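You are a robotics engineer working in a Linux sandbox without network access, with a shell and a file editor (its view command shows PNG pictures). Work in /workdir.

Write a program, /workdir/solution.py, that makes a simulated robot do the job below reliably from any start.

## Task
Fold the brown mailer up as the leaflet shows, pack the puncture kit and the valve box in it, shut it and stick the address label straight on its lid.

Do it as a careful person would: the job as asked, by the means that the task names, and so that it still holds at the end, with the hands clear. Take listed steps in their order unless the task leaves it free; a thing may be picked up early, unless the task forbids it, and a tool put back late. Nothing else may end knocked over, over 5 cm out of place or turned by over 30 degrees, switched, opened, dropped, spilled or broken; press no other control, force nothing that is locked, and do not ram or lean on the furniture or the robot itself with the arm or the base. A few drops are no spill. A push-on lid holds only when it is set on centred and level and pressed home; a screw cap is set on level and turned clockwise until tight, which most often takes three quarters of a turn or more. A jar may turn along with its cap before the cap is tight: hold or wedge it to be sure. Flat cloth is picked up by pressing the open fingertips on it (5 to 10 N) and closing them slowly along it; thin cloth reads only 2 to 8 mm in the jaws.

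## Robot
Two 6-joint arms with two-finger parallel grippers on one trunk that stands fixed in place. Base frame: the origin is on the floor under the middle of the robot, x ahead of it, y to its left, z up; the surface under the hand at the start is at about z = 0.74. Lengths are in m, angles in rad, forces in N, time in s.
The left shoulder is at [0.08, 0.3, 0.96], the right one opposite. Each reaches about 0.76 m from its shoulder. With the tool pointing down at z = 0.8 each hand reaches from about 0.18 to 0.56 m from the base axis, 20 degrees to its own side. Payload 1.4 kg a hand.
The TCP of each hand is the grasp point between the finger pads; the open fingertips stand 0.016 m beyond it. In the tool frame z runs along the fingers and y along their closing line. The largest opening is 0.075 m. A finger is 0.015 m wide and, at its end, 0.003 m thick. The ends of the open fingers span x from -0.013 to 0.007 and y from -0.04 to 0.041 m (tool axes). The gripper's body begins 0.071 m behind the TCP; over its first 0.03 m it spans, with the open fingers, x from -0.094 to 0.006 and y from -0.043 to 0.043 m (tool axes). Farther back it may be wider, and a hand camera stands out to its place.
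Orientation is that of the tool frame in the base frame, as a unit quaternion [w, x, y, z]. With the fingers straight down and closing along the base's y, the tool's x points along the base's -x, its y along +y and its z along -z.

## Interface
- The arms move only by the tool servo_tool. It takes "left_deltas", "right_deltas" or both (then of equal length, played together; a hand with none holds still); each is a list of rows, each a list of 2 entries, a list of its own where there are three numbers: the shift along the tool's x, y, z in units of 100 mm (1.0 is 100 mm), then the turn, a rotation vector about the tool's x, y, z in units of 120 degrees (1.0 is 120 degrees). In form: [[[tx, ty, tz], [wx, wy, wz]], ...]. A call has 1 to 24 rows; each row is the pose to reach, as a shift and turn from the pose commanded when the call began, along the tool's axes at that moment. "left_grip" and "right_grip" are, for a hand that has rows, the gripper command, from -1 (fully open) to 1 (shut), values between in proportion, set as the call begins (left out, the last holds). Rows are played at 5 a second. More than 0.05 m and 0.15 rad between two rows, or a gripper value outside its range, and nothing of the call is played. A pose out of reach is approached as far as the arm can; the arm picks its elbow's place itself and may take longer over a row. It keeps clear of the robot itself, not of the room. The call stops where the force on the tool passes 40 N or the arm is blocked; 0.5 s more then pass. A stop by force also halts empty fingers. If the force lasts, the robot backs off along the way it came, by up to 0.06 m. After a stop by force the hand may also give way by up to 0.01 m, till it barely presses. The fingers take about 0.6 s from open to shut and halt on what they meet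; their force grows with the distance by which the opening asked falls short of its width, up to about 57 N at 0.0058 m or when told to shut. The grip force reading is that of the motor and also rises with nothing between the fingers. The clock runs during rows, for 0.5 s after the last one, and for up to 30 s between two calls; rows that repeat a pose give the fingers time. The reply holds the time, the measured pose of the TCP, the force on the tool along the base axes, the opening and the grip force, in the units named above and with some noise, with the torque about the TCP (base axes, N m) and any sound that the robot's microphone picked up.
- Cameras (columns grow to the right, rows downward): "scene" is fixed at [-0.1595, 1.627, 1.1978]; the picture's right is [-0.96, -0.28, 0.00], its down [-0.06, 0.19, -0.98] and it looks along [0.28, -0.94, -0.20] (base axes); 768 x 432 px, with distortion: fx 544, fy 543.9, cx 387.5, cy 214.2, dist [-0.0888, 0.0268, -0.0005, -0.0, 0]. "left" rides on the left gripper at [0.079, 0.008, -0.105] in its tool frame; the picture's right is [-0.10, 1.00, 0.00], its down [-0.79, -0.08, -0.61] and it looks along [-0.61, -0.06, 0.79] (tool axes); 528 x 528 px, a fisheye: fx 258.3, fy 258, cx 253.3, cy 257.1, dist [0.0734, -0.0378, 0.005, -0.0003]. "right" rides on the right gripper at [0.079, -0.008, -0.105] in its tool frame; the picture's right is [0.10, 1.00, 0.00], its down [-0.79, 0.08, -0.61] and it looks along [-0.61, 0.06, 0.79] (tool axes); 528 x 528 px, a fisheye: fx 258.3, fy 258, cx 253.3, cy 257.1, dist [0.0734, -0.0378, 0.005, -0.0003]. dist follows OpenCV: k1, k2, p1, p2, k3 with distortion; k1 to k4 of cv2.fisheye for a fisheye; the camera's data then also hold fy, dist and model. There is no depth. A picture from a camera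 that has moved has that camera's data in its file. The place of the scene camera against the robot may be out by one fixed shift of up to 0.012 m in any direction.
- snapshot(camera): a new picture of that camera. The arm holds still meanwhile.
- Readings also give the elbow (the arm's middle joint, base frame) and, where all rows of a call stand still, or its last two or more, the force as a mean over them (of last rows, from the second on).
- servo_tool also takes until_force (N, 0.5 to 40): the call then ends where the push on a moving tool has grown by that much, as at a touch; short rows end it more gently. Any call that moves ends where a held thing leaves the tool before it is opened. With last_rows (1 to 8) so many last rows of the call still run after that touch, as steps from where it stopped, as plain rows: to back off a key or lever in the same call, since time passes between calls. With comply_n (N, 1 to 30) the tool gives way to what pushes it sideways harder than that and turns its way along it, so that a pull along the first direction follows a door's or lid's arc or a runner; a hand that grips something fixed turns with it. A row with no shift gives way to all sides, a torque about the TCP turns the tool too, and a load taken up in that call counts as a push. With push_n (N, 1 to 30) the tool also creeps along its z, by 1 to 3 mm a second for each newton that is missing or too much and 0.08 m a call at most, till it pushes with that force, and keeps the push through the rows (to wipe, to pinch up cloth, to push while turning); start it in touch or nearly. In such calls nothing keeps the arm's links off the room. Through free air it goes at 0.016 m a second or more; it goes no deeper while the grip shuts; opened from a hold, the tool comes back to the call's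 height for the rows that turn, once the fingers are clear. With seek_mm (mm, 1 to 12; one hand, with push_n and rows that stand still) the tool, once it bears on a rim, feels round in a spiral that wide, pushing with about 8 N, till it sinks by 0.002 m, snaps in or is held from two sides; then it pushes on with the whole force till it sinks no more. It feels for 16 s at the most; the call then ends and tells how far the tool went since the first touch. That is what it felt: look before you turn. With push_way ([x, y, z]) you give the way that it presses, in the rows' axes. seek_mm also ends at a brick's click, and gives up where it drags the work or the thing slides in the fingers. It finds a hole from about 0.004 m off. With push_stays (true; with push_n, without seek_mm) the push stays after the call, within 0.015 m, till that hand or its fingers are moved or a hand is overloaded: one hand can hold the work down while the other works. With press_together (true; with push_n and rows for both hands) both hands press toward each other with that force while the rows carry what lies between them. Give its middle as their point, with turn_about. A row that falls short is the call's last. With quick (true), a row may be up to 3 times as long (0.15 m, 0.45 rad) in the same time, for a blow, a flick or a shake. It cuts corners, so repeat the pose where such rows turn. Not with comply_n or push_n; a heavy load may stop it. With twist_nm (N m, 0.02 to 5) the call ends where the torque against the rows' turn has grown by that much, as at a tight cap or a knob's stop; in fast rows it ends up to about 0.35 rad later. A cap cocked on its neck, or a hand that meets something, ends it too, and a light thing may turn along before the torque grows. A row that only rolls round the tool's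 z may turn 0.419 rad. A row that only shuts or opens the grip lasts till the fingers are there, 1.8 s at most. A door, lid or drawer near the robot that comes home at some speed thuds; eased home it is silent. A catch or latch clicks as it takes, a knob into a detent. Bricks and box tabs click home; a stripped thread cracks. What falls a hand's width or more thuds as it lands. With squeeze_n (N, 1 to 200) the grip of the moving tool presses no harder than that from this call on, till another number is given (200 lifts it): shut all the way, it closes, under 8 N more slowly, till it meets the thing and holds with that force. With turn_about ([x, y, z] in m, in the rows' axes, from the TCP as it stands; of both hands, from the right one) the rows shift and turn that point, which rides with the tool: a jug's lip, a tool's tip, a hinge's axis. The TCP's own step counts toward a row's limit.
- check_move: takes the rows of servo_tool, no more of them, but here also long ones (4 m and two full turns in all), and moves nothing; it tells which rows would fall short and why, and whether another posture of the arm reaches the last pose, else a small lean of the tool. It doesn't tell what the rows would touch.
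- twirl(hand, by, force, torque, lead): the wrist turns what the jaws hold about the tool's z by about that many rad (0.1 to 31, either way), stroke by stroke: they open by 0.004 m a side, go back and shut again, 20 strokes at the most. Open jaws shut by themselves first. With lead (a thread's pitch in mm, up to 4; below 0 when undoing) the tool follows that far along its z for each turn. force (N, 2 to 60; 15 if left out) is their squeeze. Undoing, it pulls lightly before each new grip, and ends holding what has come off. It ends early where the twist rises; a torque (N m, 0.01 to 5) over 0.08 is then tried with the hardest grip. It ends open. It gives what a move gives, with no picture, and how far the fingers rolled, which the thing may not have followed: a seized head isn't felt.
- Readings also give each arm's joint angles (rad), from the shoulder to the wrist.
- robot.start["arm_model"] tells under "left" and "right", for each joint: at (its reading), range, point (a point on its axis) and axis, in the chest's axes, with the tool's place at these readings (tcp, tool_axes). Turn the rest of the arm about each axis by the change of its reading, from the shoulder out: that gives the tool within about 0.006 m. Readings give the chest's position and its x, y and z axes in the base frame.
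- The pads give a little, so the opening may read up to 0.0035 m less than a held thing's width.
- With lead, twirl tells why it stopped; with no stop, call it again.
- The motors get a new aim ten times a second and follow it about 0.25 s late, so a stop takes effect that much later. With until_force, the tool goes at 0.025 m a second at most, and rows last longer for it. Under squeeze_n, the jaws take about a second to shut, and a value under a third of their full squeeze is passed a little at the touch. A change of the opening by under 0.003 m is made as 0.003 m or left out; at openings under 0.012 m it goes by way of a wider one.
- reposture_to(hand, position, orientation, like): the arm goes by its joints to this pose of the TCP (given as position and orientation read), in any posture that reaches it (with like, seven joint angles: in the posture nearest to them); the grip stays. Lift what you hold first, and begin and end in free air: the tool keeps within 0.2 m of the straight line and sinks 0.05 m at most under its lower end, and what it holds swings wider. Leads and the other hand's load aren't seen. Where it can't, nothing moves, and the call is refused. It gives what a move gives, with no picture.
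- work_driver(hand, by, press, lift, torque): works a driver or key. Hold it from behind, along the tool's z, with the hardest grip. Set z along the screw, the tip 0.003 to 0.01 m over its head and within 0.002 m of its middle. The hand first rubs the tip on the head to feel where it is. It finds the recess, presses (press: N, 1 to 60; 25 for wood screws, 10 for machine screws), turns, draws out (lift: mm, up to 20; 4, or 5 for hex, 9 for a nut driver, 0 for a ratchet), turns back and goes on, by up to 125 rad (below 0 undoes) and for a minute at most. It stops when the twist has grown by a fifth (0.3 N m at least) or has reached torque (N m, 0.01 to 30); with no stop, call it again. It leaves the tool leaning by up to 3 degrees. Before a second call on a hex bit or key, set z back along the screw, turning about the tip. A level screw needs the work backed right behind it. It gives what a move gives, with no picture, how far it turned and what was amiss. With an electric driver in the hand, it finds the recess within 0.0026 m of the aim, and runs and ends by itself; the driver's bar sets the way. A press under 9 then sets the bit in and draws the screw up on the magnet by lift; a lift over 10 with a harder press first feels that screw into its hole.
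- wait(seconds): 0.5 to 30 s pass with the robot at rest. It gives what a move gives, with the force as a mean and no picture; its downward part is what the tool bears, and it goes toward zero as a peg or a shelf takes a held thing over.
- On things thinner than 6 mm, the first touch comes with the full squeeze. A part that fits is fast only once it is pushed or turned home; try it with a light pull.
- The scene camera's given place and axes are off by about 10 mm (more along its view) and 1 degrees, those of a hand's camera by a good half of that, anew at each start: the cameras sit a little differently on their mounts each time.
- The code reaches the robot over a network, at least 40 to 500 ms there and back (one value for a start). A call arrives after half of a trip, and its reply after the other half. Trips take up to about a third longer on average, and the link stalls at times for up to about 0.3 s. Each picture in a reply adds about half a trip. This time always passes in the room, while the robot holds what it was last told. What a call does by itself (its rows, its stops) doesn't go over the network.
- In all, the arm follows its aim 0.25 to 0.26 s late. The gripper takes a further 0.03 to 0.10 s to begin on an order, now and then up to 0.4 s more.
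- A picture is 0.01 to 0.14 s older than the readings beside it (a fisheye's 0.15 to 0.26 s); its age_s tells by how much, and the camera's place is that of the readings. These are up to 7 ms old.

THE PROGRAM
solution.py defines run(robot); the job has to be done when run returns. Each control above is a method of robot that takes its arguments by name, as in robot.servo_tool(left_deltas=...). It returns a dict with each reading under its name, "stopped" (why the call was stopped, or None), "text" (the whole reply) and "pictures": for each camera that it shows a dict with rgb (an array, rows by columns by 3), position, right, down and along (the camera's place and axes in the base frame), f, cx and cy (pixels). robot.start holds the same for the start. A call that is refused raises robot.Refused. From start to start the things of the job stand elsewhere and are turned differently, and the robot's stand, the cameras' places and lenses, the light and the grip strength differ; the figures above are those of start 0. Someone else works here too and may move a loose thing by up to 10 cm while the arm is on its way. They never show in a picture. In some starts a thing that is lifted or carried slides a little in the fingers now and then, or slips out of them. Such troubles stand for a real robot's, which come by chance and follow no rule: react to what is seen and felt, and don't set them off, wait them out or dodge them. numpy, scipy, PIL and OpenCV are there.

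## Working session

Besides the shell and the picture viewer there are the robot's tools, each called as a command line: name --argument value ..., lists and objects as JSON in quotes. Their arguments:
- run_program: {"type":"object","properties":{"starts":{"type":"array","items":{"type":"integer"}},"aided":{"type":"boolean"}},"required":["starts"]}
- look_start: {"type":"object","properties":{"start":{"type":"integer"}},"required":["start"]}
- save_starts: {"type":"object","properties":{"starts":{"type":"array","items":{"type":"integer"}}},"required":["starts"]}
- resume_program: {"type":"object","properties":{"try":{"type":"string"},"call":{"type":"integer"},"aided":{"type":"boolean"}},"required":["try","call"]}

Start 0 reads:
time_s: 0.0
left_position: [0.3487, 0.3015, 0.9559]
left_orientation: [0.002, 0.003, 1.0, 0.0]
left_force: [-0.7, -0.4, 0.7]
left_torque: [0.0, -0.02, -0.01]
left_finger_gap: 0.0749
left_grasp_force: 0.1
left_joint angles: [-0.003, 0.23, 0.0, 1.662, 1.244, 1.571, -0.009]
left_elbow: [0.14, 0.3, 1.217]
right_position: [0.2714, -0.0278, 0.9558]
right_orientation: [0.002, -0.003, 1.0, 0.0]
right_force: [-0.2, 0.0, -0.5]
right_torque: [0.0, 0.0, 0.0]
right_finger_gap: 0.0749
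right_grasp_force: 0.0
right_joint angles: [0.819, 0.391, 0.0, 1.452, 1.297, 1.574, 0.813]
right_elbow: [0.142, -0.2122, 1.2042]
chest position: [0.0001, 0.0, 0.96]
chest axes: [[1.0, 0.0004, 0.0], [-0.0004, 1.0, 0.0], [0.0, 0.0, 1.0]]
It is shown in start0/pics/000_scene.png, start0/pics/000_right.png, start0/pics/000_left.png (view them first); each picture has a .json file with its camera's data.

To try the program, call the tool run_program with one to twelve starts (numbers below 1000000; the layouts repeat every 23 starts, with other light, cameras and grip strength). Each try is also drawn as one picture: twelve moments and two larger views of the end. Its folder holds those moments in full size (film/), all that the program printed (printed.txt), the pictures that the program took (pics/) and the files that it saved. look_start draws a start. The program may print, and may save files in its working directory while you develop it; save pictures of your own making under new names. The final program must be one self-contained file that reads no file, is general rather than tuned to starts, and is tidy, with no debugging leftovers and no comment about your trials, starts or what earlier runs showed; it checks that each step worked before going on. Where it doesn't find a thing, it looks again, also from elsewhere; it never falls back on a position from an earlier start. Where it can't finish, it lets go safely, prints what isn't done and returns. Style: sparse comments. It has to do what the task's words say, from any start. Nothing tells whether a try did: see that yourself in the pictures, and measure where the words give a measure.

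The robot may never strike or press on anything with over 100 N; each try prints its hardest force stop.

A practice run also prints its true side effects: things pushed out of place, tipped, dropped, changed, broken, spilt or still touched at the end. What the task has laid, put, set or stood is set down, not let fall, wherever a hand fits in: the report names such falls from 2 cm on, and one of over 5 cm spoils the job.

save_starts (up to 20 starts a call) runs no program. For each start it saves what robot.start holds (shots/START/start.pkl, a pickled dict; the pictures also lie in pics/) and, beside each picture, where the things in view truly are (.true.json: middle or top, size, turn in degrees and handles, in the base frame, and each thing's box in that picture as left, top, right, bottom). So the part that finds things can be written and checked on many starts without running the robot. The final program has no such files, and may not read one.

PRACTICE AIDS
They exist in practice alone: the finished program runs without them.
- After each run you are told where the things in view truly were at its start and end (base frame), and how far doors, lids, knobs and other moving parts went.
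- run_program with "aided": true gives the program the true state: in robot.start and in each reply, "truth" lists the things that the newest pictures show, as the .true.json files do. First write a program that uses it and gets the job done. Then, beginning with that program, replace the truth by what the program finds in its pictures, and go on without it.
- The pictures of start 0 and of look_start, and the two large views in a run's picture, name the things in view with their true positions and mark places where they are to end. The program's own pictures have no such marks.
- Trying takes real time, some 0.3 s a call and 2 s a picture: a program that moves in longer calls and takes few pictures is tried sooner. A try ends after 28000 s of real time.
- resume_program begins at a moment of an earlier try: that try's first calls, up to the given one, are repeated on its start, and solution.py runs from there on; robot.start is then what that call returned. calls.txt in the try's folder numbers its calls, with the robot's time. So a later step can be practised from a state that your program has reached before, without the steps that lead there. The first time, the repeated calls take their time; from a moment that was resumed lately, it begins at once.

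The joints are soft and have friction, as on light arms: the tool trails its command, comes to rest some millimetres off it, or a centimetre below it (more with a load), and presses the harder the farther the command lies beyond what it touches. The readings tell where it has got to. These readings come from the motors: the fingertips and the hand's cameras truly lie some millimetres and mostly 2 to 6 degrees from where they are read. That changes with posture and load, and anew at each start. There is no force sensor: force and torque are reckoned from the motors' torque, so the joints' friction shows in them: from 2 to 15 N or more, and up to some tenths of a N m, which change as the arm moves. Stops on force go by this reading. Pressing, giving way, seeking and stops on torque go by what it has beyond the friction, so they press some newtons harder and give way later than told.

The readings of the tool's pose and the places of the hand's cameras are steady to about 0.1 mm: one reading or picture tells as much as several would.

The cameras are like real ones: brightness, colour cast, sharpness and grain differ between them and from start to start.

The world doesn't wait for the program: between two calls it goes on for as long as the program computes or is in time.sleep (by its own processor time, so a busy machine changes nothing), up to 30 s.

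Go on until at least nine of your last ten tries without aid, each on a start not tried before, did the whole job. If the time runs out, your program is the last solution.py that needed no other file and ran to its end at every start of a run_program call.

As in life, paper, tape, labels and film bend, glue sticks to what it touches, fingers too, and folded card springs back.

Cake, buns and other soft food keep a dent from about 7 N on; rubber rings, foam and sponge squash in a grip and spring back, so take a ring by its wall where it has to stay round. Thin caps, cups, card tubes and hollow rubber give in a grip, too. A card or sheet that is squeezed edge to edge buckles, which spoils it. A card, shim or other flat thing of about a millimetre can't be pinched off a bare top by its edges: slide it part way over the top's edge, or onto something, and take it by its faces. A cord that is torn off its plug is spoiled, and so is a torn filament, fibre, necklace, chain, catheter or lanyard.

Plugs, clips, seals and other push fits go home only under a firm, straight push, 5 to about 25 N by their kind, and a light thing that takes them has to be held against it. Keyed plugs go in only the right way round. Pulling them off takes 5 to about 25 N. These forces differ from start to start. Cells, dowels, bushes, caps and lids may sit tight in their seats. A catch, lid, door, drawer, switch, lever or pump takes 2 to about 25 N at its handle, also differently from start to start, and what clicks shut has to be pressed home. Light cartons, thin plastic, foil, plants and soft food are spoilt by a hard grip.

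```bash
cd /workdir; ls -laR . | head -50; for f in start0/pics/*.json; do echo $f; cat $f; echo; done; nproc; free -g; python3 -V; pip list 2>/dev/null
```

```text
.:
total 16
drwxr-xr-x  4 agent agent 4096 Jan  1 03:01 .
drwxr-xr-x 22 root  root  4096 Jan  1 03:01 ..
drwxr-xr-x  2 agent agent 4096 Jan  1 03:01 pics
drwxr-xr-x  3 agent agent 4096 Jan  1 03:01 start0

./pics:
total 8
drwxr-xr-x 2 agent agent 4096 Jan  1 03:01 .
drwxr-xr-x 4 agent agent 4096 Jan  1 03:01 ..

./start0:
total 12
drwxr-xr-x 3 agent agent 4096 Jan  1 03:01 .
drwxr-xr-x 4 agent agent 4096 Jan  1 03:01 ..
drwxr-xr-x 2 agent agent 4096 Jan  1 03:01 pics

./start0/pics:
total 1316
drwxr-xr-x 2 agent agent   4096 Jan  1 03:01 .
drwxr-xr-x 3 agent agent   4096 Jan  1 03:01 ..
-rw-r--r-- 1 agent agent    273 Jan  1  1970 000_left.json
-rw-r--r-- 1 agent agent 362876 Jan  1  1970 000_left.png
-rw-r--r-- 1 agent agent    274 Jan  1  1970 000_right.json
-rw-r--r-- 1 agent agent 412289 Jan  1  1970 000_right.png
-rw-r--r-- 1 agent agent    276 Jan  1  1970 000_scene.json
-rw-r--r-- 1 agent agent 545430 Jan  1  1970 000_scene.png
start0/pics/000_left.json
{"position": [0.2693, 0.309, 1.0605], "right": [0.1022, 0.9948, 0.0007], "down": [0.7846, -0.081, 0.6147], "along": [0.6115, -0.0623, -0.7887], "f": 258.3, "cx": 253.3, "cy": 257.1, "fy": 258.0, "dist": [0.0734, -0.0378, 0.005, -0.0003], "model": "fisheye", "age_s": 0.199}
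start0/pics/000_right.json
{"position": [0.1923, -0.0363, 1.06], "right": [-0.1039, 0.9946, -0.0006], "down": [0.7841, 0.0823, 0.6151], "along": [0.6119, 0.0636, -0.7884], "f": 258.3, "cx": 253.3, "cy": 257.1, "fy": 258.0, "dist": [0.0734, -0.0378, 0.005, -0.0003], "model": "fisheye", "age_s": 0.199}
start0/pics/000_scene.json
{"position": [-0.1595, 1.627, 1.1978], "right": [-0.9594, -0.2821, 0.0], "down": [-0.0559, 0.1902, -0.9801], "along": [0.2765, -0.9403, -0.1983], "f": 544.0, "cx": 387.5, "cy": 214.2, "fy": 543.9, "dist": [-0.0888, 0.0268, -0.0005, -0.0, 0], "model": "radial", "age_s": 0.054}
2
               total        used        free      shared  buff/cache   available
Mem:               3           0           3           0           0           3
Swap:              0           0           0
Python 3.13.15
```

View /workdir/start0/pics/000_scene.png

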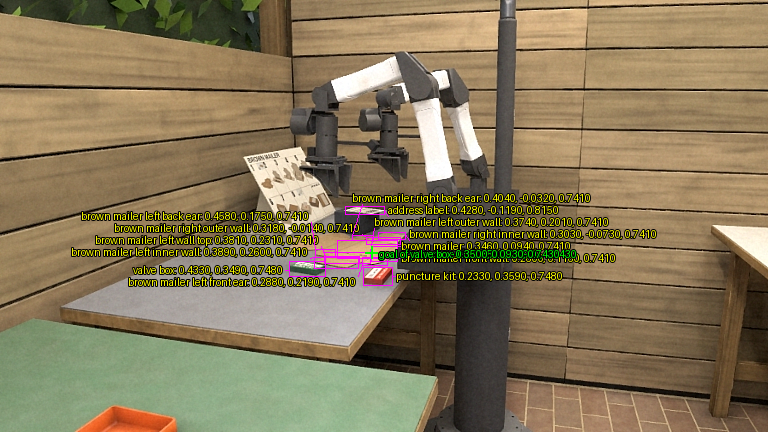

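View /workdir/start0/pics/000_right.png

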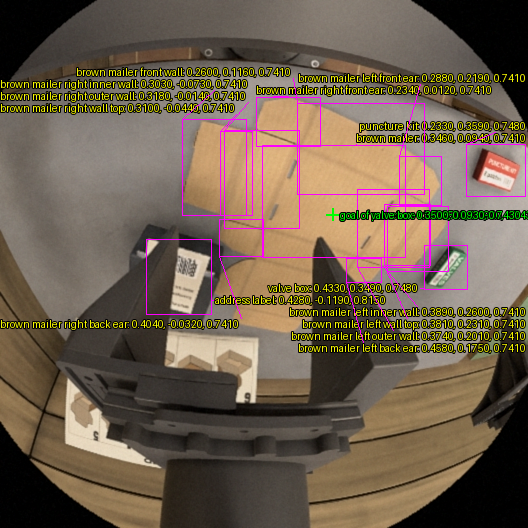

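View /workdir/start0/pics/000_left.png

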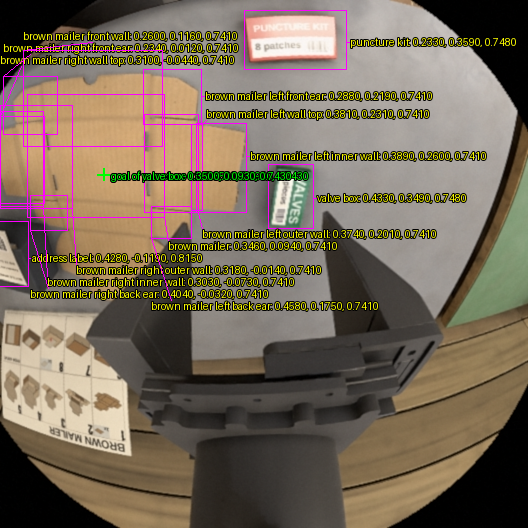

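save_starts --starts '[0,1,2,3,4,5,6,7,8,9,10,11,12,13,14,15,16,17,18,19]'

```text
shots/0: start.pkl, pics/000_scene.true.json, pics/000_right.true.json, pics/000_left.true.json
shots/1: start.pkl, pics/000_scene.true.json, pics/000_right.true.json, pics/000_left.true.json
shots/2: start.pkl, pics/000_scene.true.json, pics/000_right.true.json, pics/000_left.true.json
shots/3: start.pkl, pics/000_scene.true.json, pics/000_right.true.json, pics/000_left.true.json
shots/4: start.pkl, pics/000_scene.true.json, pics/000_right.true.json, pics/000_left.true.json
shots/5: start.pkl, pics/000_scene.true.json, pics/000_right.true.json, pics/000_left.true.json
shots/6: start.pkl, pics/000_scene.true.json, pics/000_right.true.json, pics/000_left.true.json
shots/7: start.pkl, pics/000_scene.true.json, pics/000_right.true.json, pics/000_left.true.json
shots/8: start.pkl, pics/000_scene.true.json, pics/000_right.true.json, pics/000_left.true.json
shots/9: start.pkl, pics/000_scene.true.json, pics/000_right.true.json, pics/000_left.true.json
shots/10: start.pkl, pics/000_scene.true.json, pics/000_right.true.json, pics/000_left.true.json
shots/11: start.pkl, pics/000_scene.true.json, pics/000_right.true.json, pics/000_left.true.json
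shots/12: start.pkl, pics/000_scene.true.json, pics/000_right.true.json, pics/000_left.true.json
shots/13: start.pkl, pics/000_scene.true.json, pics/000_right.true.json, pics/000_left.true.json
shots/14: start.pkl, pics/000_scene.true.json, pics/000_right.true.json, pics/000_left.true.json
shots/15: start.pkl, pics/000_scene.true.json, pics/000_right.true.json, pics/000_left.true.json
shots/16: start.pkl, pics/000_scene.true.json, pics/000_right.true.json, pics/000_left.true.json
shots/17: start.pkl, pics/000_scene.true.json, pics/000_right.true.json, pics/000_left.true.json
shots/18: start.pkl, pics/000_scene.true.json, pics/000_right.true.json, pics/000_left.true.json
shots/19: start.pkl, pics/000_scene.true.json, pics/000_right.true.json, pics/000_left.true.json
```

```bash
cd /workdir; ls -R shots | head -30; cat shots/0/pics/*.true.json; python3 -c "
import numpy, scipy, cv2, PIL; print(numpy.__version__, scipy.__version__, cv2.__version__, PIL.__version__)"; python3 -c "import matplotlib"; python3 -c "import mujoco"
```

```text
shots:
0
1
10
11
12
13
14
15
16
17
18
19
2
3
4
5
6
7
8
9

shots/0:
pics
start.pkl

shots/0/pics:
000_left.json
000_left.png
000_left.true.json
{"time_s": 0.0, "things": [{"name": "brown mailer", "centre": [0.346, 0.094, 0.741], "size": [0.166, 0.123, 0.003], "yaw": -104.0, "tilt": 0, "foot_top_z": [0.74, 0.743], "box": [27, 94, 164, 217]}, {"name": "puncture kit", "centre": [0.233, 0.359, 0.748], "size": [0.095, 0.05, 0.016], "yaw": 91.0, "tilt": 0, "foot_top_z": [0.74, 0.756], "box": [244, 10, 346, 69]}, {"name": "brown mailer inside", "top": [0.35, 0.093, 0.743], "size": [0.122, 0.096], "yaw": -104.0}, {"name": "valve box", "centre": [0.433, 0.349, 0.748], "size": [0.085, 0.045, 0.016], "yaw": -11.0, "tilt": 0, "foot_top_z": [0.74, 0.756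], "box": [268, 164, 313, 228]}, {"name": "address label", "centre": [0.428, -0.119, 0.815], "size": [0.076, 0.114, 0.0], "yaw": -107.0, "tilt": 0, "foot_top_z": [0.814, 0.816], "box": [-25, 221, 28, 286]}, {"name": "brown mailer right wall top", "centre": [0.31, -0.044, 0.741], "moves": "turns", "axis": [-0.97, 0.25, 0.0], "pivot": [0.311, -0.04, 0.741], "now": 0.0, "shut_open": [90.0, 0.0], "box": [-1, 116, 44, 203]}, {"name": "brown mailer right outer wall", "centre": [0.318, -0.014, 0.741], "moves": "turns", "axis": [-0.97, 0.25, 0.0], "pivot": [0.325, 0.013, 0.741], "now": 0.0, "shut_open": [90.0, 0.0], "box": [0, 105, 72, 208]}, {"name": "brown mailer right front ear", "centre": [0.234, 0.012, 0.741], "handles": [[0.232, -0.011, 0.741]], "moves": "turns", "axis": [-0.97, 0.25, 0.0], "pivot": [0.239, 0.039, 0.741], "now": -0.0, "shut_open": [90.0, 0.0], "box": [3, 76, 57, 134]}, {"name": "brown mailer right inner wall", "centre": [0.303, -0.073, 0.741], "handles": [[0.298, -0.092, 0.741]], "moves": "turns", "axis": [-0.97, 0.25, 0.0], "pivot": [0.31, -0.047, 0.741], "now": 0.0, "shut_open": [90.0, 0.0], "box": [-22, 111, 43, 206]}, {"name": "brown mailer left inner wall", "centre": [0.389, 0.26, 0.741], "handles": [[0.394, 0.279, 0.741]], "moves": "turns", "axis": [0.97, -0.25, 0.0], "pivot": [0.382, 0.234, 0.741], "now": 0.0, "shut_open": [90.0, 0.0], "box": [196, 123, 246, 212]}, {"name": "brown mailer left wall top", "centre": [0.381, 0.231, 0.741], "moves": "turns", "axis": [0.97, -0.25, 0.0], "pivot": [0.38, 0.227, 0.741], "now": 0.0, "shut_open": [90.0, 0.0], "box": [191, 124, 202, 210]}, {"name": "brown mailer left front ear", "centre": [0.288, 0.219, 0.741], "handles": [[0.297, 0.24, 0.741]], "moves": "turns", "axis": [0.97, -0.25, 0.0], "pivot": [0.279, 0.193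, 0.741], "now": -0.0, "shut_open": [90.0, 0.0], "box": [143, 69, 201, 124]}, {"name": "brown mailer left outer wall", "centre": [0.374, 0.201, 0.741], "moves": "turns", "axis": [0.97, -0.25, 0.0], "pivot": [0.367, 0.174, 0.741], "now": 0.0, "shut_open": [90.0, 0.0], "box": [144, 114, 198, 212]}, {"name": "brown mailer right back ear", "centre": [0.404, -0.032, 0.741], "handles": [[0.395, -0.053, 0.741]], "moves": "turns", "axis": [-0.97, 0.25, 0.0], "pivot": [0.413, -0.006, 0.741], "now": 0.0, "shut_open": [90.0, 0.0], "box": [30, 195, 67, 230]}, {"name": "brown mailer front wall", "centre": [0.26, 0.116, 0.741], "moves": "turns", "axis": [0.25, 0.97, 0.0], "pivot": [0.286, 0.109, 0.741], "now": 0.0, "shut_open": [90.0, 0.0], "box": [23, 50, 162, 146]}, {"name": "brown mailer left back ear", "centre": [0.458, 0.175, 0.741], "handles": [[0.459, 0.198, 0.741]], "moves": "turns", "axis": [0.97, -0.25, 0.0], "pivot": [0.453, 0.149, 0.741], "now": 0.0, "shut_open": [90.0, 0.0], "box": [151, 206, 191, 238]}]}{"time_s": 0.0, "things": [{"name": "brown mailer", "centre": [0.346, 0.094, 0.741], "size": [0.166, 0.123, 0.003], "yaw": -104.0, "tilt": 0, "foot_top_z": [0.74, 0.743], "box": [262, 145, 405, 257]}, {"name": "puncture kit", "centre": [0.233, 0.359, 0.748], "size": [0.095, 0.05, 0.016], "yaw": 91.0, "tilt": 0, "foot_top_z": [0.74, 0.756], "box": [466, 144, 525, 196]}, {"name": "brown mailer inside", "top": [0.35, 0.093, 0.743], "size": [0.122, 0.096], "yaw": -104.0}, {"name": "valve box", "centre": [0.433, 0.349, 0.748], "size": [0.085, 0.045, 0.016], "yaw": -11.0, "tilt": 0, "foot_top_z": [0.74, 0.756], "box": [424, 245, 467, 289]}, {"name": "address label", "centre": [0.428, -0.119, 0.815], "size": [0.076, 0.114, 0.0], "yaw": -107.0, "tilt": 0, "foot_top_z": [0.814, 0.816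], "box": [146, 239, 211, 314]}, {"name": "brown mailer right wall top", "centre": [0.31, -0.044, 0.741], "moves": "turns", "axis": [-0.97, 0.25, 0.0], "pivot": [0.311, -0.04, 0.741], "now": 0.0, "shut_open": [90.0, 0.0], "box": [220, 131, 252, 215]}, {"name": "brown mailer right outer wall", "centre": [0.318, -0.014, 0.741], "moves": "turns", "axis": [-0.97, 0.25, 0.0], "pivot": [0.325, 0.013, 0.741], "now": 0.0, "shut_open": [90.0, 0.0], "box": [224, 130, 299, 228]}, {"name": "brown mailer right front ear", "centre": [0.234, 0.012, 0.741], "handles": [[0.232, -0.011, 0.741]], "moves": "turns", "axis": [-0.97, 0.25, 0.0], "pivot": [0.239, 0.039, 0.741], "now": -0.0, "shut_open": [90.0, 0.0], "box": [256, 97, 320, 146]}, {"name": "brown mailer right inner wall", "centre": [0.303, -0.073, 0.741], "handles": [[0.298, -0.092, 0.741]], "moves": "turns", "axis": [-0.97, 0.25, 0.0], "pivot": [0.31, -0.047, 0.741], "now": 0.0, "shut_open": [90.0, 0.0], "box": [182, 119, 246, 215]}, {"name": "brown mailer left inner wall", "centre": [0.389, 0.26, 0.741], "handles": [[0.394, 0.279, 0.741]], "moves": "turns", "axis": [0.97, -0.25, 0.0], "pivot": [0.382, 0.234, 0.741], "now": 0.0, "shut_open": [90.0, 0.0], "box": [387, 206, 448, 271]}, {"name": "brown mailer left wall top", "centre": [0.381, 0.231, 0.741], "moves": "turns", "axis": [0.97, -0.25, 0.0], "pivot": [0.38, 0.227, 0.741], "now": 0.0, "shut_open": [90.0, 0.0], "box": [384, 204, 430, 265]}, {"name": "brown mailer left front ear", "centre": [0.288, 0.219, 0.741], "handles": [[0.297, 0.24, 0.741]], "moves": "turns", "axis": [0.97, -0.25, 0.0], "pivot": [0.279, 0.193, 0.741], "now": -0.0, "shut_open": [90.0, 0.0], "box": [399, 156, 441, 205]}, {"name": "brown mailer left outer wall", "centre": [0.374, 0.201, 0.741], "moves": "turns",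 "axis": [0.97, -0.25, 0.0], "pivot": [0.367, 0.174, 0.741], "now": 0.0, "shut_open": [90.0, 0.0], "box": [357, 189, 429, 267]}, {"name": "brown mailer right back ear", "centre": [0.404, -0.032, 0.741], "handles": [[0.395, -0.053, 0.741]], "moves": "turns", "axis": [-0.97, 0.25, 0.0], "pivot": [0.413, -0.006, 0.741], "now": 0.0, "shut_open": [90.0, 0.0], "box": [219, 219, 263, 256]}, {"name": "brown mailer front wall", "centre": [0.26, 0.116, 0.741], "moves": "turns", "axis": [0.25, 0.97, 0.0], "pivot": [0.286, 0.109, 0.741], "now": 0.0, "shut_open": [90.0, 0.0], "box": [297, 103, 424, 194]}, {"name": "brown mailer left back ear", "centre": [0.458, 0.175, 0.741], "handles": [[0.459, 0.198, 0.741]], "moves": "turns", "axis": [0.97, -0.25, 0.0], "pivot": [0.453, 0.149, 0.741], "now": 0.0, "shut_open": [90.0, 0.0], "box": [346, 258, 381, 282]}]}{"time_s": 0.0, "things": [{"name": "brown mailer", "centre": [0.346, 0.094, 0.741], "size": [0.166, 0.123, 0.003], "yaw": -104.0, "tilt": 0, "foot_top_z": [0.74, 0.743], "box": [337, 240, 397, 258]}, {"name": "puncture kit", "centre": [0.233, 0.359, 0.748], "size": [0.095, 0.05, 0.016], "yaw": 91.0, "tilt": 0, "foot_top_z": [0.74, 0.756], "box": [363, 267, 392, 285]}, {"name": "brown mailer inside", "top": [0.35, 0.093, 0.743], "size": [0.122, 0.096], "yaw": -104.0}, {"name": "valve box", "centre": [0.433, 0.349, 0.748], "size": [0.085, 0.045, 0.016], "yaw": -11.0, "tilt": 0, "foot_top_z": [0.74, 0.756], "box": [289, 261, 325, 276]}, {"name": "address label", "centre": [0.428, -0.119, 0.815], "size": [0.076, 0.114, 0.0], "yaw": -107.0, "tilt": 0, "foot_top_z": [0.814, 0.816], "box": [345, 206, 384, 214]}, {"name": "brown mailer right wall top", "centre": [0.31, -0.044, 0.741], "moves": "turns", "axis": [-0.97, 0.25, 0.0], "pivot": [0.311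, -0.04, 0.741], "now": 0.0, "shut_open": [90.0, 0.0]}, {"name": "brown mailer right outer wall", "centre": [0.318, -0.014, 0.741], "moves": "turns", "axis": [-0.97, 0.25, 0.0], "pivot": [0.325, 0.013, 0.741], "now": 0.0, "shut_open": [90.0, 0.0], "box": [366, 237, 400, 244]}, {"name": "brown mailer right front ear", "centre": [0.234, 0.012, 0.741], "handles": [[0.232, -0.011, 0.741]], "moves": "turns", "axis": [-0.97, 0.25, 0.0], "pivot": [0.239, 0.039, 0.741], "now": -0.0, "shut_open": [90.0, 0.0]}, {"name": "brown mailer right inner wall", "centre": [0.303, -0.073, 0.741], "handles": [[0.298, -0.092, 0.741]], "moves": "turns", "axis": [-0.97, 0.25, 0.0], "pivot": [0.31, -0.047, 0.741], "now": 0.0, "shut_open": [90.0, 0.0], "box": [378, 232, 405, 239]}, {"name": "brown mailer left inner wall", "centre": [0.389, 0.26, 0.741], "handles": [[0.394, 0.279, 0.741]], "moves": "turns", "axis": [0.97, -0.25, 0.0], "pivot": [0.382, 0.234, 0.741], "now": 0.0, "shut_open": [90.0, 0.0], "box": [314, 257, 358, 268]}, {"name": "brown mailer left wall top", "centre": [0.381, 0.231, 0.741], "moves": "turns", "axis": [0.97, -0.25, 0.0], "pivot": [0.38, 0.227, 0.741], "now": 0.0, "shut_open": [90.0, 0.0], "box": [325, 256, 359, 263]}, {"name": "brown mailer left front ear", "centre": [0.288, 0.219, 0.741], "handles": [[0.297, 0.24, 0.741]], "moves": "turns", "axis": [0.97, -0.25, 0.0], "pivot": [0.279, 0.193, 0.741], "now": -0.0, "shut_open": [90.0, 0.0], "box": [362, 257, 387, 265]}, {"name": "brown mailer left outer wall", "centre": [0.374, 0.201, 0.741], "moves": "turns", "axis": [0.97, -0.25, 0.0], "pivot": [0.367, 0.174, 0.741], "now": 0.0, "shut_open": [90.0, 0.0], "box": [324, 252, 370, 263]}, {"name": "brown mailer right back ear", "centre": [0.404, -0.032, 0.741], "handles": [[0.395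, -0.053, 0.741]], "moves": "turns", "axis": [-0.97, 0.25, 0.0], "pivot": [0.413, -0.006, 0.741], "now": 0.0, "shut_open": [90.0, 0.0], "box": [352, 235, 373, 240]}, {"name": "brown mailer front wall", "centre": [0.26, 0.116, 0.741], "moves": "turns", "axis": [0.25, 0.97, 0.0], "pivot": [0.286, 0.109, 0.741], "now": 0.0, "shut_open": [90.0, 0.0], "box": [371, 246, 397, 261]}, {"name": "brown mailer left back ear", "centre": [0.458, 0.175, 0.741], "handles": [[0.459, 0.198, 0.741]], "moves": "turns", "axis": [0.97, -0.25, 0.0], "pivot": [0.453, 0.149, 0.741], "now": 0.0, "shut_open": [90.0, 0.0], "box": [315, 249, 335, 257]}]}2.3.5 1.16.1 4.12.0 12.3.0Traceback (most recent call last):
  File "<string>", line 1, in <module>
    import matplotlib
ModuleNotFoundError: No module named 'matplotlib'
```

look_start --start 1

```text
time_s: 0.0
left_position: [0.3164, 0.2386, 1.0274]
left_orientation: [0.004, 0.0, 1.0, 0.003]
left_force: [1.5, 1.3, 0.5]
left_torque: [0.0, -0.02, -0.01]
left_finger_gap: 0.075
left_grasp_force: 0.2
left_joint angles: [0.206, 0.14, 0.0, 1.485, 1.508, 1.578, 0.206]
left_elbow: [0.1159, 0.2881, 1.2212]
right_position: [0.321, -0.0881, 0.9564]
right_orientation: [0.001, -0.002, 1.0, 0.005]
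right_force: [-0.8, 0.2, -1.0]
right_torque: [0.03, 0.03, 0.01]
right_finger_gap: 0.075
right_grasp_force: 0.0
right_joint angles: [0.604, 0.379, 0.0, 1.466, 1.288, 1.562, 0.6]
right_elbow: [0.1571, -0.2329, 1.205]
chest position: [-0.0, 0.0001, 0.96]
chest axes: [[1.0, 0.0, 0.0], [0.0, 1.0, 0.0], [0.0, 0.0, 1.0]]
pictures: runs/002_start1/pics/000_scene.png, runs/002_start1/pics/000_right.png, runs/002_start1/pics/000_left.png
```

```bash
cd /workdir; mkdir -p tmp; python3 -c "
import cv2, numpy as np
for a in range(0,20,4):
    rows=[]
    for s in range(a,a+4):
        r=cv2.imread(f'shots/{s}/pics/000_right.png'); l=cv2.imread(f'shots/{s}/pics/000_left.png'); c=cv2.imread(f'shots/{s}/pics/000_scene.png')
        c=cv2.resize(c,(int(768*528/432),528))
        im=np.hstack([r,l,c]); cv2.putText(im,str(s),(5,30),0,1,(0,255,255),2)
        rows.append(im)
    cv2.imwrite(f'tmp/m{a}.png',np.vstack(rows))
"
```

```text
(no output)
```

View /workdir/tmp/m0.png

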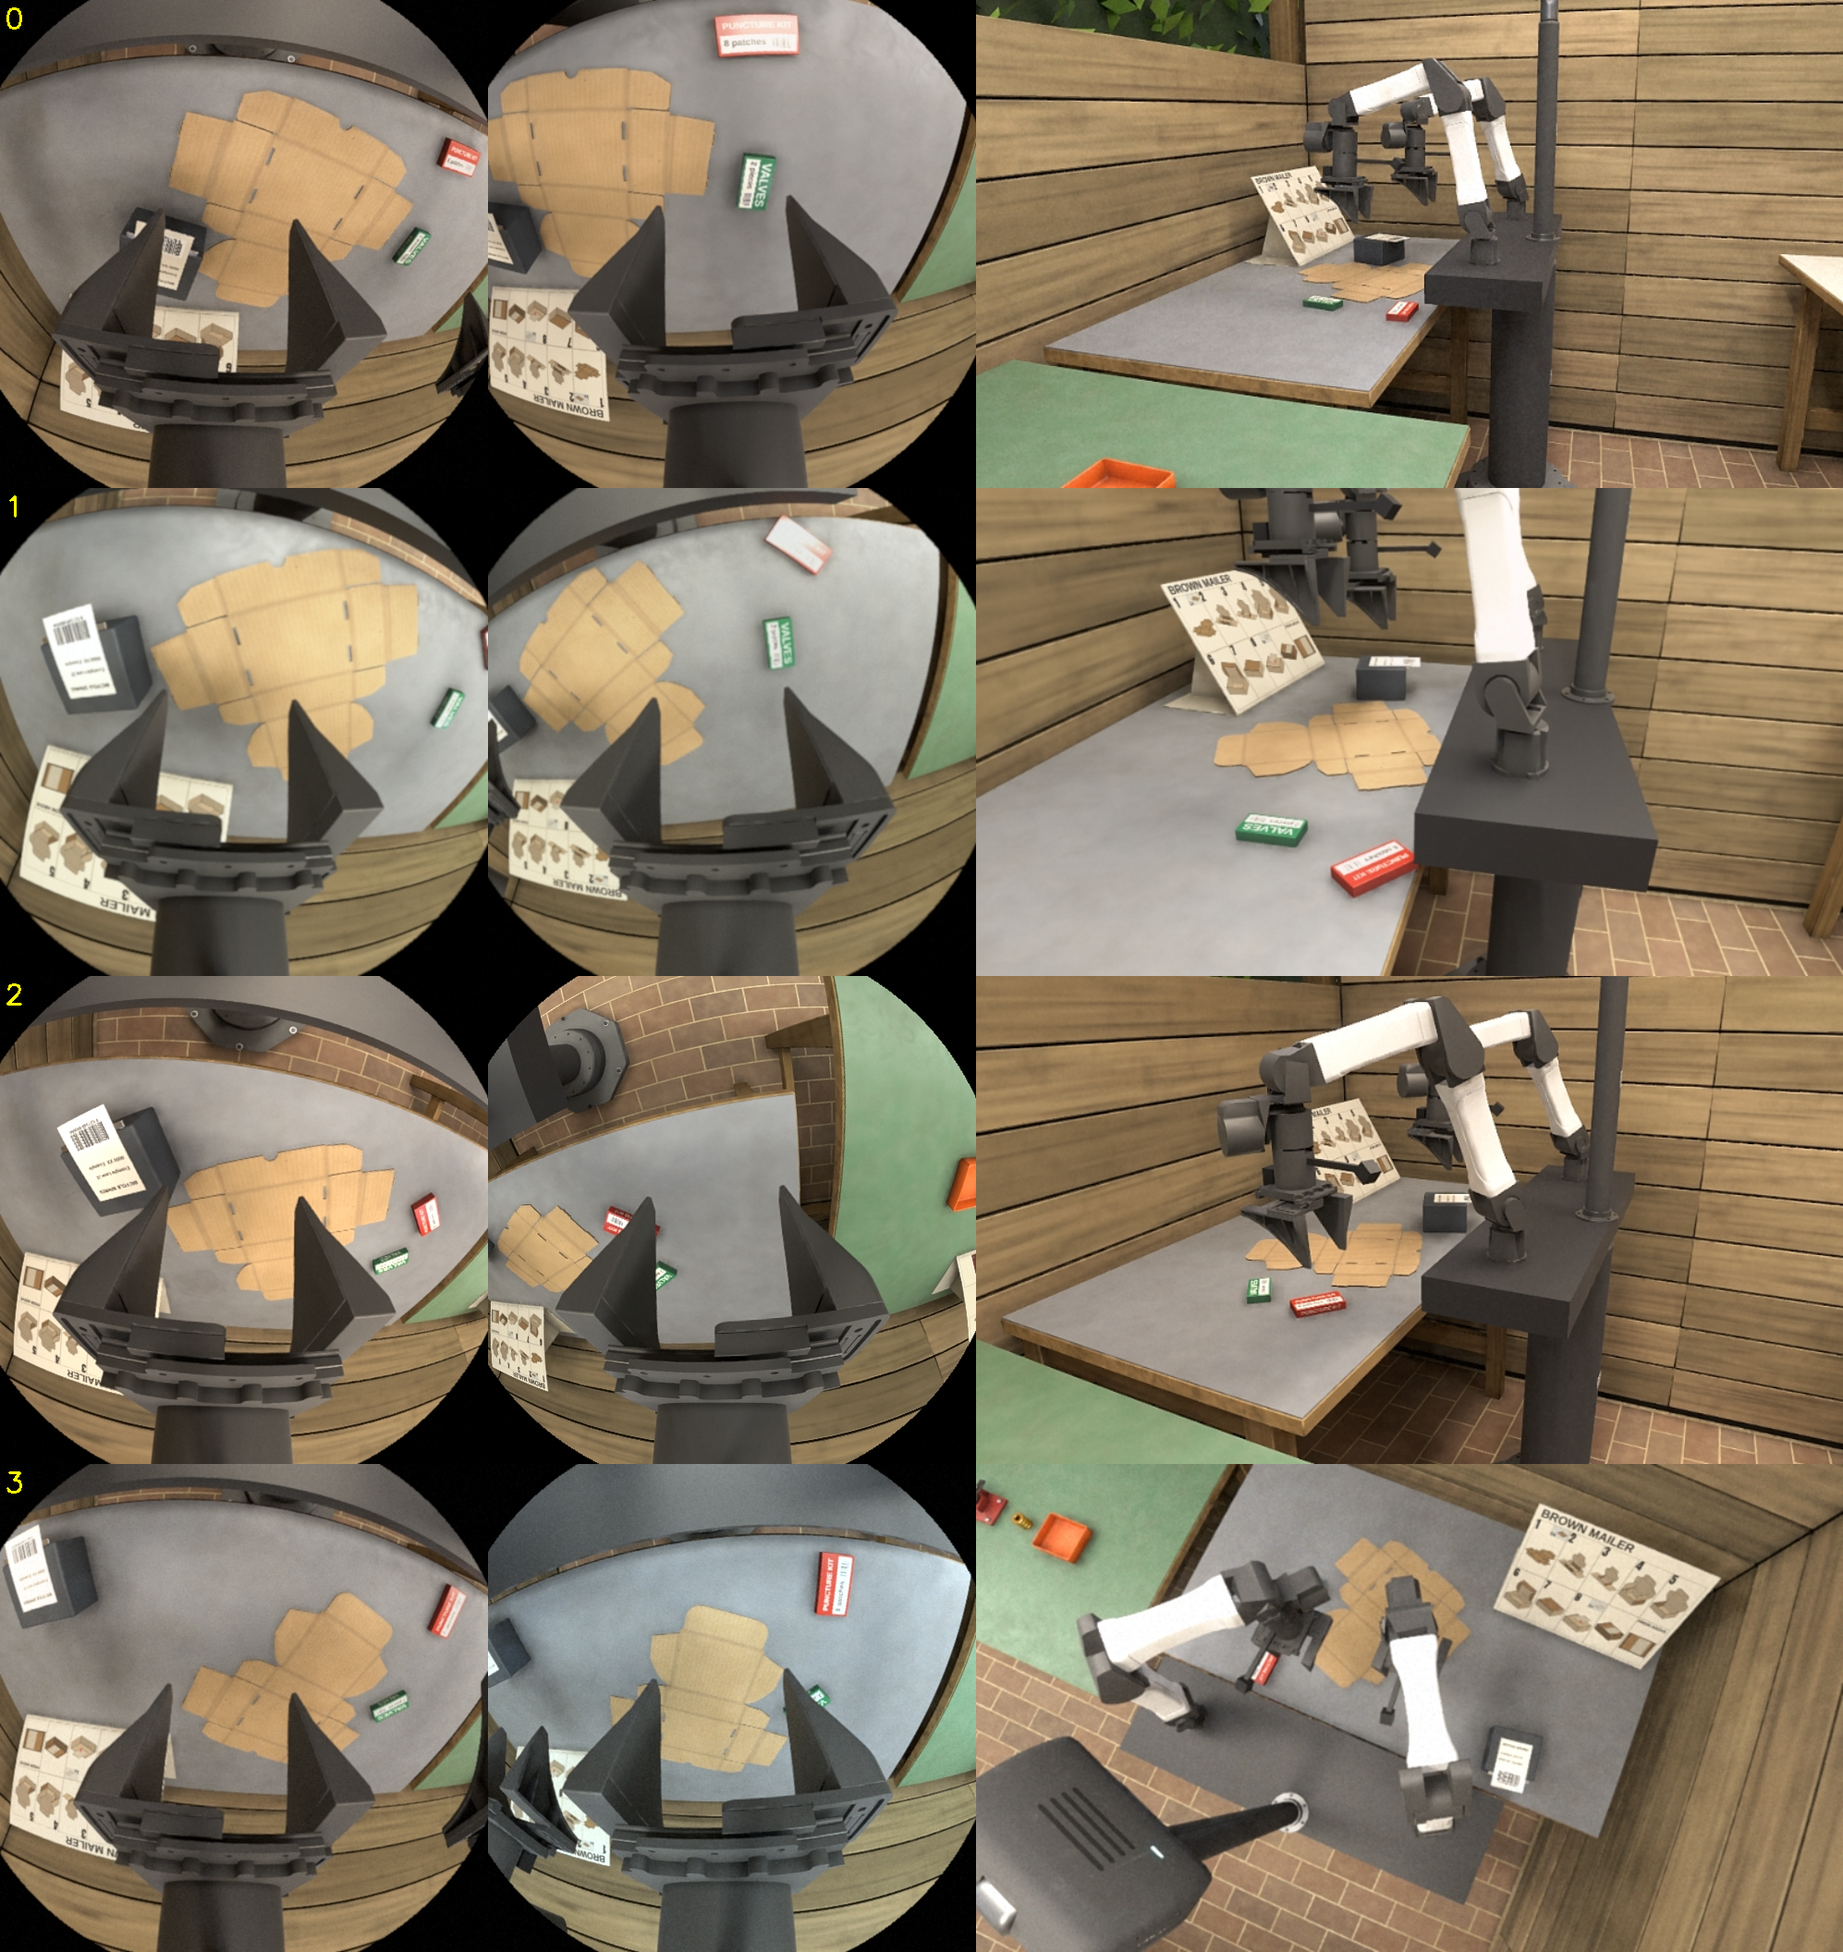

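```bash
cd /workdir; python3 -c "
import cv2, numpy as np, json
ims=[]
for s in range(20):
    c=cv2.imread(f'shots/{s}/pics/000_scene.png'); j=json.load(open(f'shots/{s}/pics/000_scene.json'))
    print(s,c.shape,j['position'],j['f'], cv2.imread(f'shots/{s}/pics/000_left.png').shape)
    c=cv2.resize(c,(480,270)); cv2.putText(c,str(s),(5,30),0,1,(0,255,255),2); ims.append(c)
cv2.imwrite('tmp/scenes.png',np.vstack([np.hstack(ims[i:i+4]) for i in range(0,20,4)]))
"
```

```text
0 (432, 768, 3) [-0.1595, 1.627, 1.1978] 544.0 (528, 528, 3)
1 (432, 768, 3) [0.0608, 0.9139, 1.1699] 489.6 (528, 528, 3)
2 (432, 768, 3) [-0.214, 1.2577, 1.2685] 544.0 (528, 528, 3)
3 (432, 768, 3) [0.1498, -0.2145, 1.8657] 392.8 (528, 528, 3)
4 (432, 768, 3) [0.0856, -0.1636, 1.8365] 537.4 (528, 528, 3)
5 (432, 768, 3) [-0.069, 0.8102, 1.2148] 544.0 (528, 528, 3)
6 (432, 768, 3) [0.1878, 0.9299, 1.0537] 544.0 (528, 528, 3)
7 (432, 768, 3) [-0.2654, 1.4488, 1.486] 544.0 (528, 528, 3)
8 (432, 768, 3) [0.0259, 0.0095, 1.4598] 335.7 (528, 528, 3)
9 (432, 768, 3) [-0.1125, 0.7601, 1.1014] 544.0 (528, 528, 3)
10 (432, 768, 3) [0.0239, -0.0104, 1.4584] 291.0 (528, 528, 3)
11 (432, 768, 3) [0.1849, -0.0874, 1.8636] 461.7 (528, 528, 3)
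12 (432, 768, 3) [0.156, 0.2064, 1.8109] 318.8 (528, 528, 3)
13 (432, 768, 3) [0.2573, 0.9275, 1.106] 529.7 (528, 528, 3)
14 (432, 768, 3) [-1.3753, 2.153, 1.704] 544.0 (528, 528, 3)
15 (432, 768, 3) [0.1943, 1.1798, 1.1846] 544.0 (528, 528, 3)
16 (432, 768, 3) [-0.0725, 1.0398, 1.2531] 544.0 (528, 528, 3)
17 (432, 768, 3) [0.2014, 0.9907, 1.0658] 544.0 (528, 528, 3)
18 (432, 768, 3) [0.0569, 1.573, 1.5471] 544.0 (528, 528, 3)
19 (432, 768, 3) [0.0476, -0.2953, 1.832] 486.5 (528, 528, 3)
```

View /workdir/tmp/scenes.png

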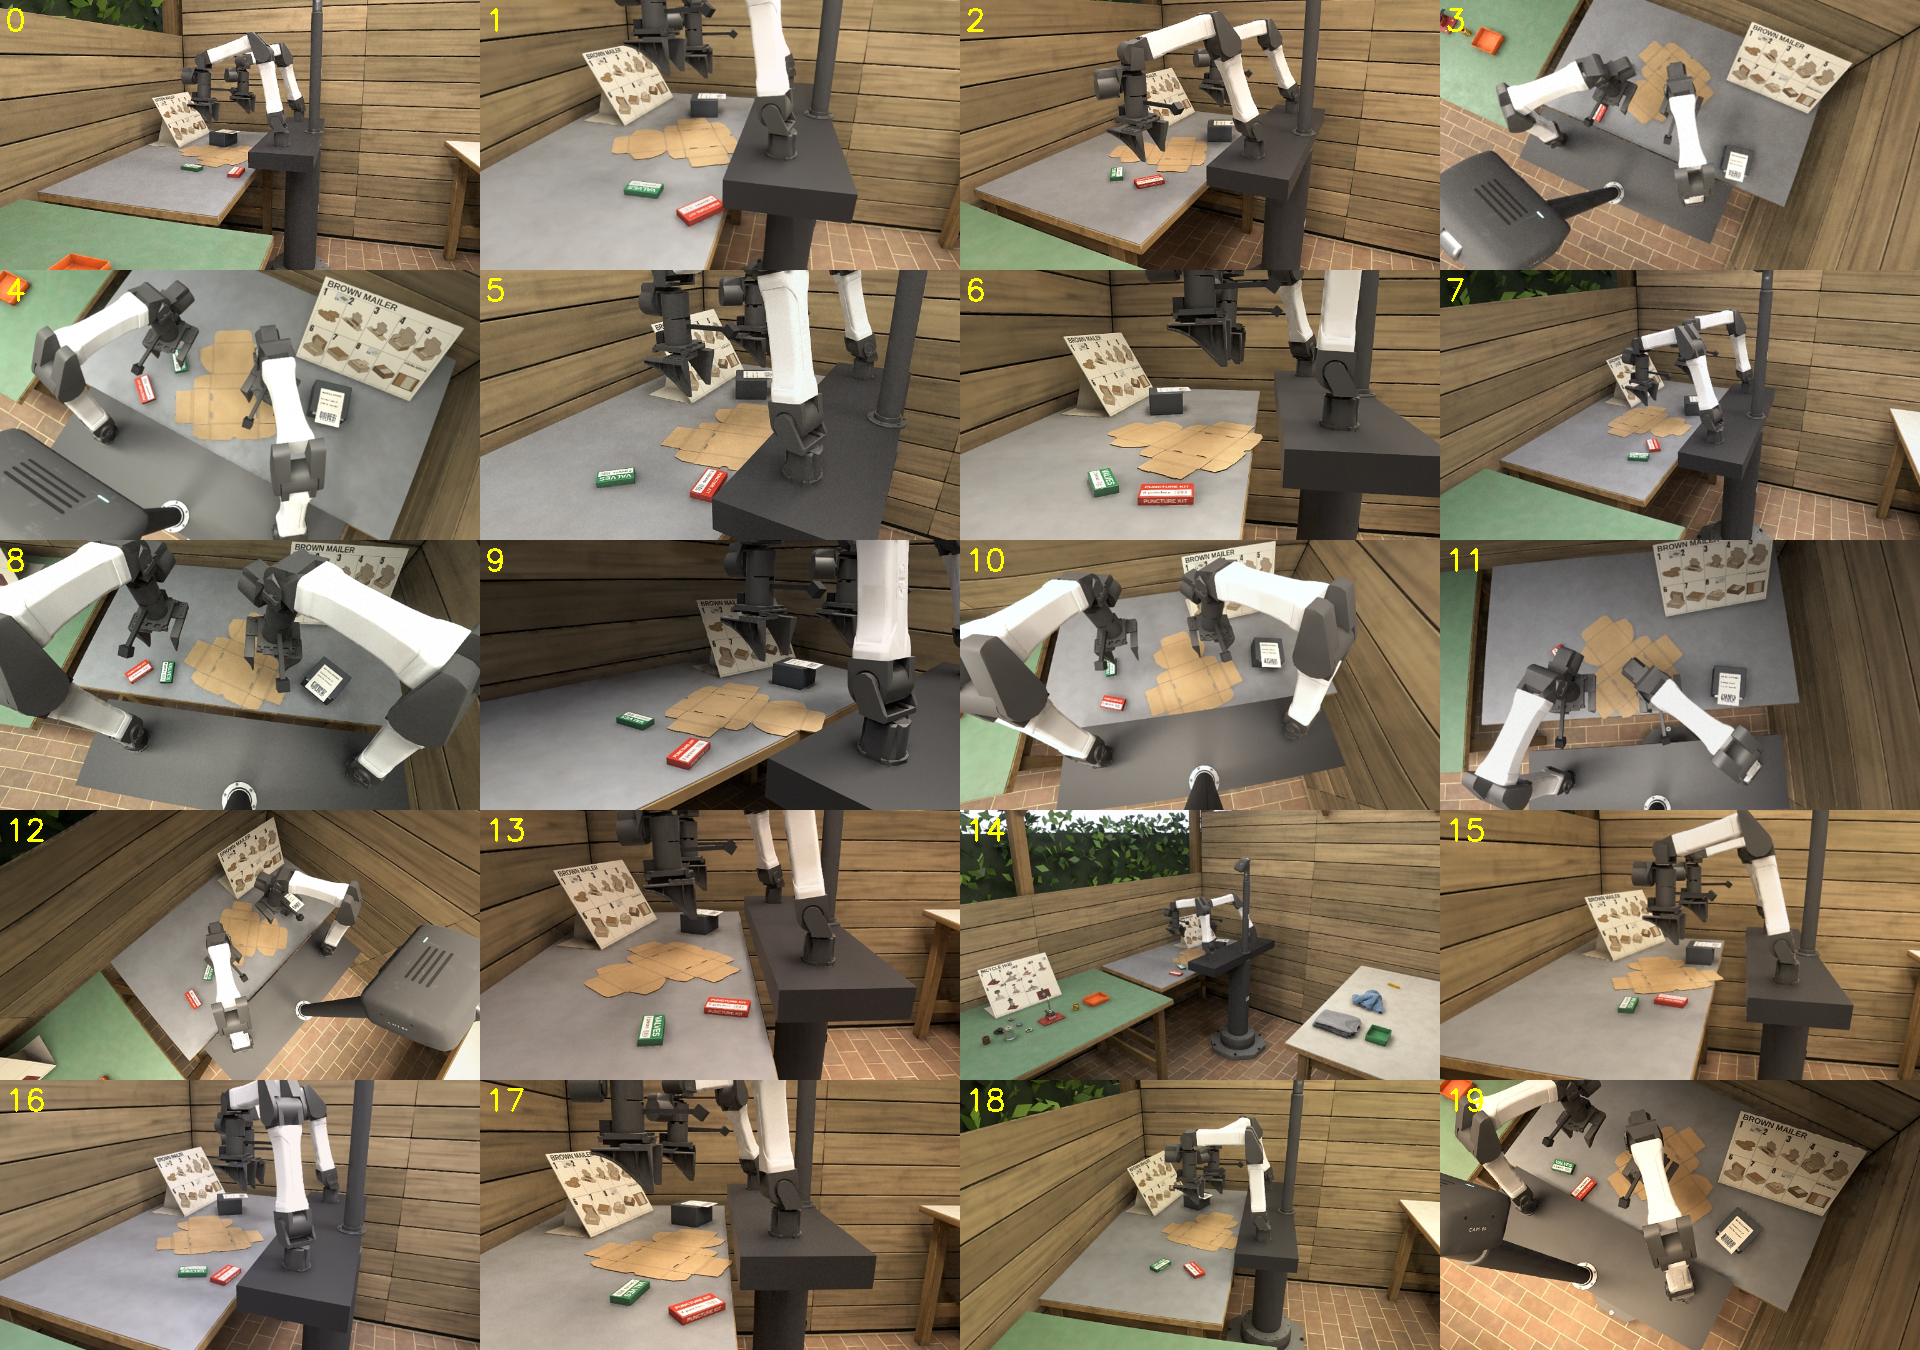

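```bash
cd /workdir; cat > solution.py <<'EOF'
import numpy as np, cv2
from scipy.spatial.transform import Rotation as Rot

def q2R(q): return Rot.from_quat([q[1],q[2],q[3],q[0]]).as_matrix()
DOWN=np.diag([-1.,1,-1])
def Rz(a): return Rot.from_euler('z',a,degrees=True).as_matrix()
def Ry(a): return Rot.from_euler('y',a,degrees=True).as_matrix()
def Rx(a): return Rot.from_euler('x',a,degrees=True).as_matrix()

def run(robot):
    s=robot.start
    cmd={h:(np.array(s[h+'_position']),q2R(s[h+'_orientation'])) for h in ('left','right')}
    def go(h,p,R,grip=None):
        p0,R0=cmd[h]; p=np.array(p,float)
        d=R0.T@(p-p0); w=Rot.from_matrix(R0.T@R).as_rotvec()
        n=int(max(1,np.ceil(max(np.linalg.norm(d)/0.03,np.linalg.norm(w)/0.12))))
        rows=[[list(d*k/n/0.1),list(w*k/n/np.radians(120))] for k in range(1,n+1)]
        kw={h+'_deltas':rows}
        if grip is not None: kw[h+'_grip']=grip
        r=robot.servo_tool(**kw)
        cmd[h]=(p,R)
        print('goal',p,r['text'],list(r['pictures']))
        return r
    print([k for k in dir(robot) if not k.startswith('_')])
    go('right',[0.5,-0.3,1.0],Ry(-20)@DOWN)
    robot.snapshot(camera='right')
    go('right',[0.62,-0.25,0.93],Ry(-10)@DOWN)
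    r=robot.snapshot(camera='right')
    print(r['text'])
    go('right',[0.62,-0.15,0.93],Ry(-10)@DOWN)
    robot.snapshot(camera='right')
    go('right',[0.35,-0.15,1.0],DOWN)
    go('left',[0.35,0.05,0.97],DOWN,1)
    robot.snapshot(camera='right')
    robot.snapshot(camera='left')
EOF
```

```text
(no output)
```

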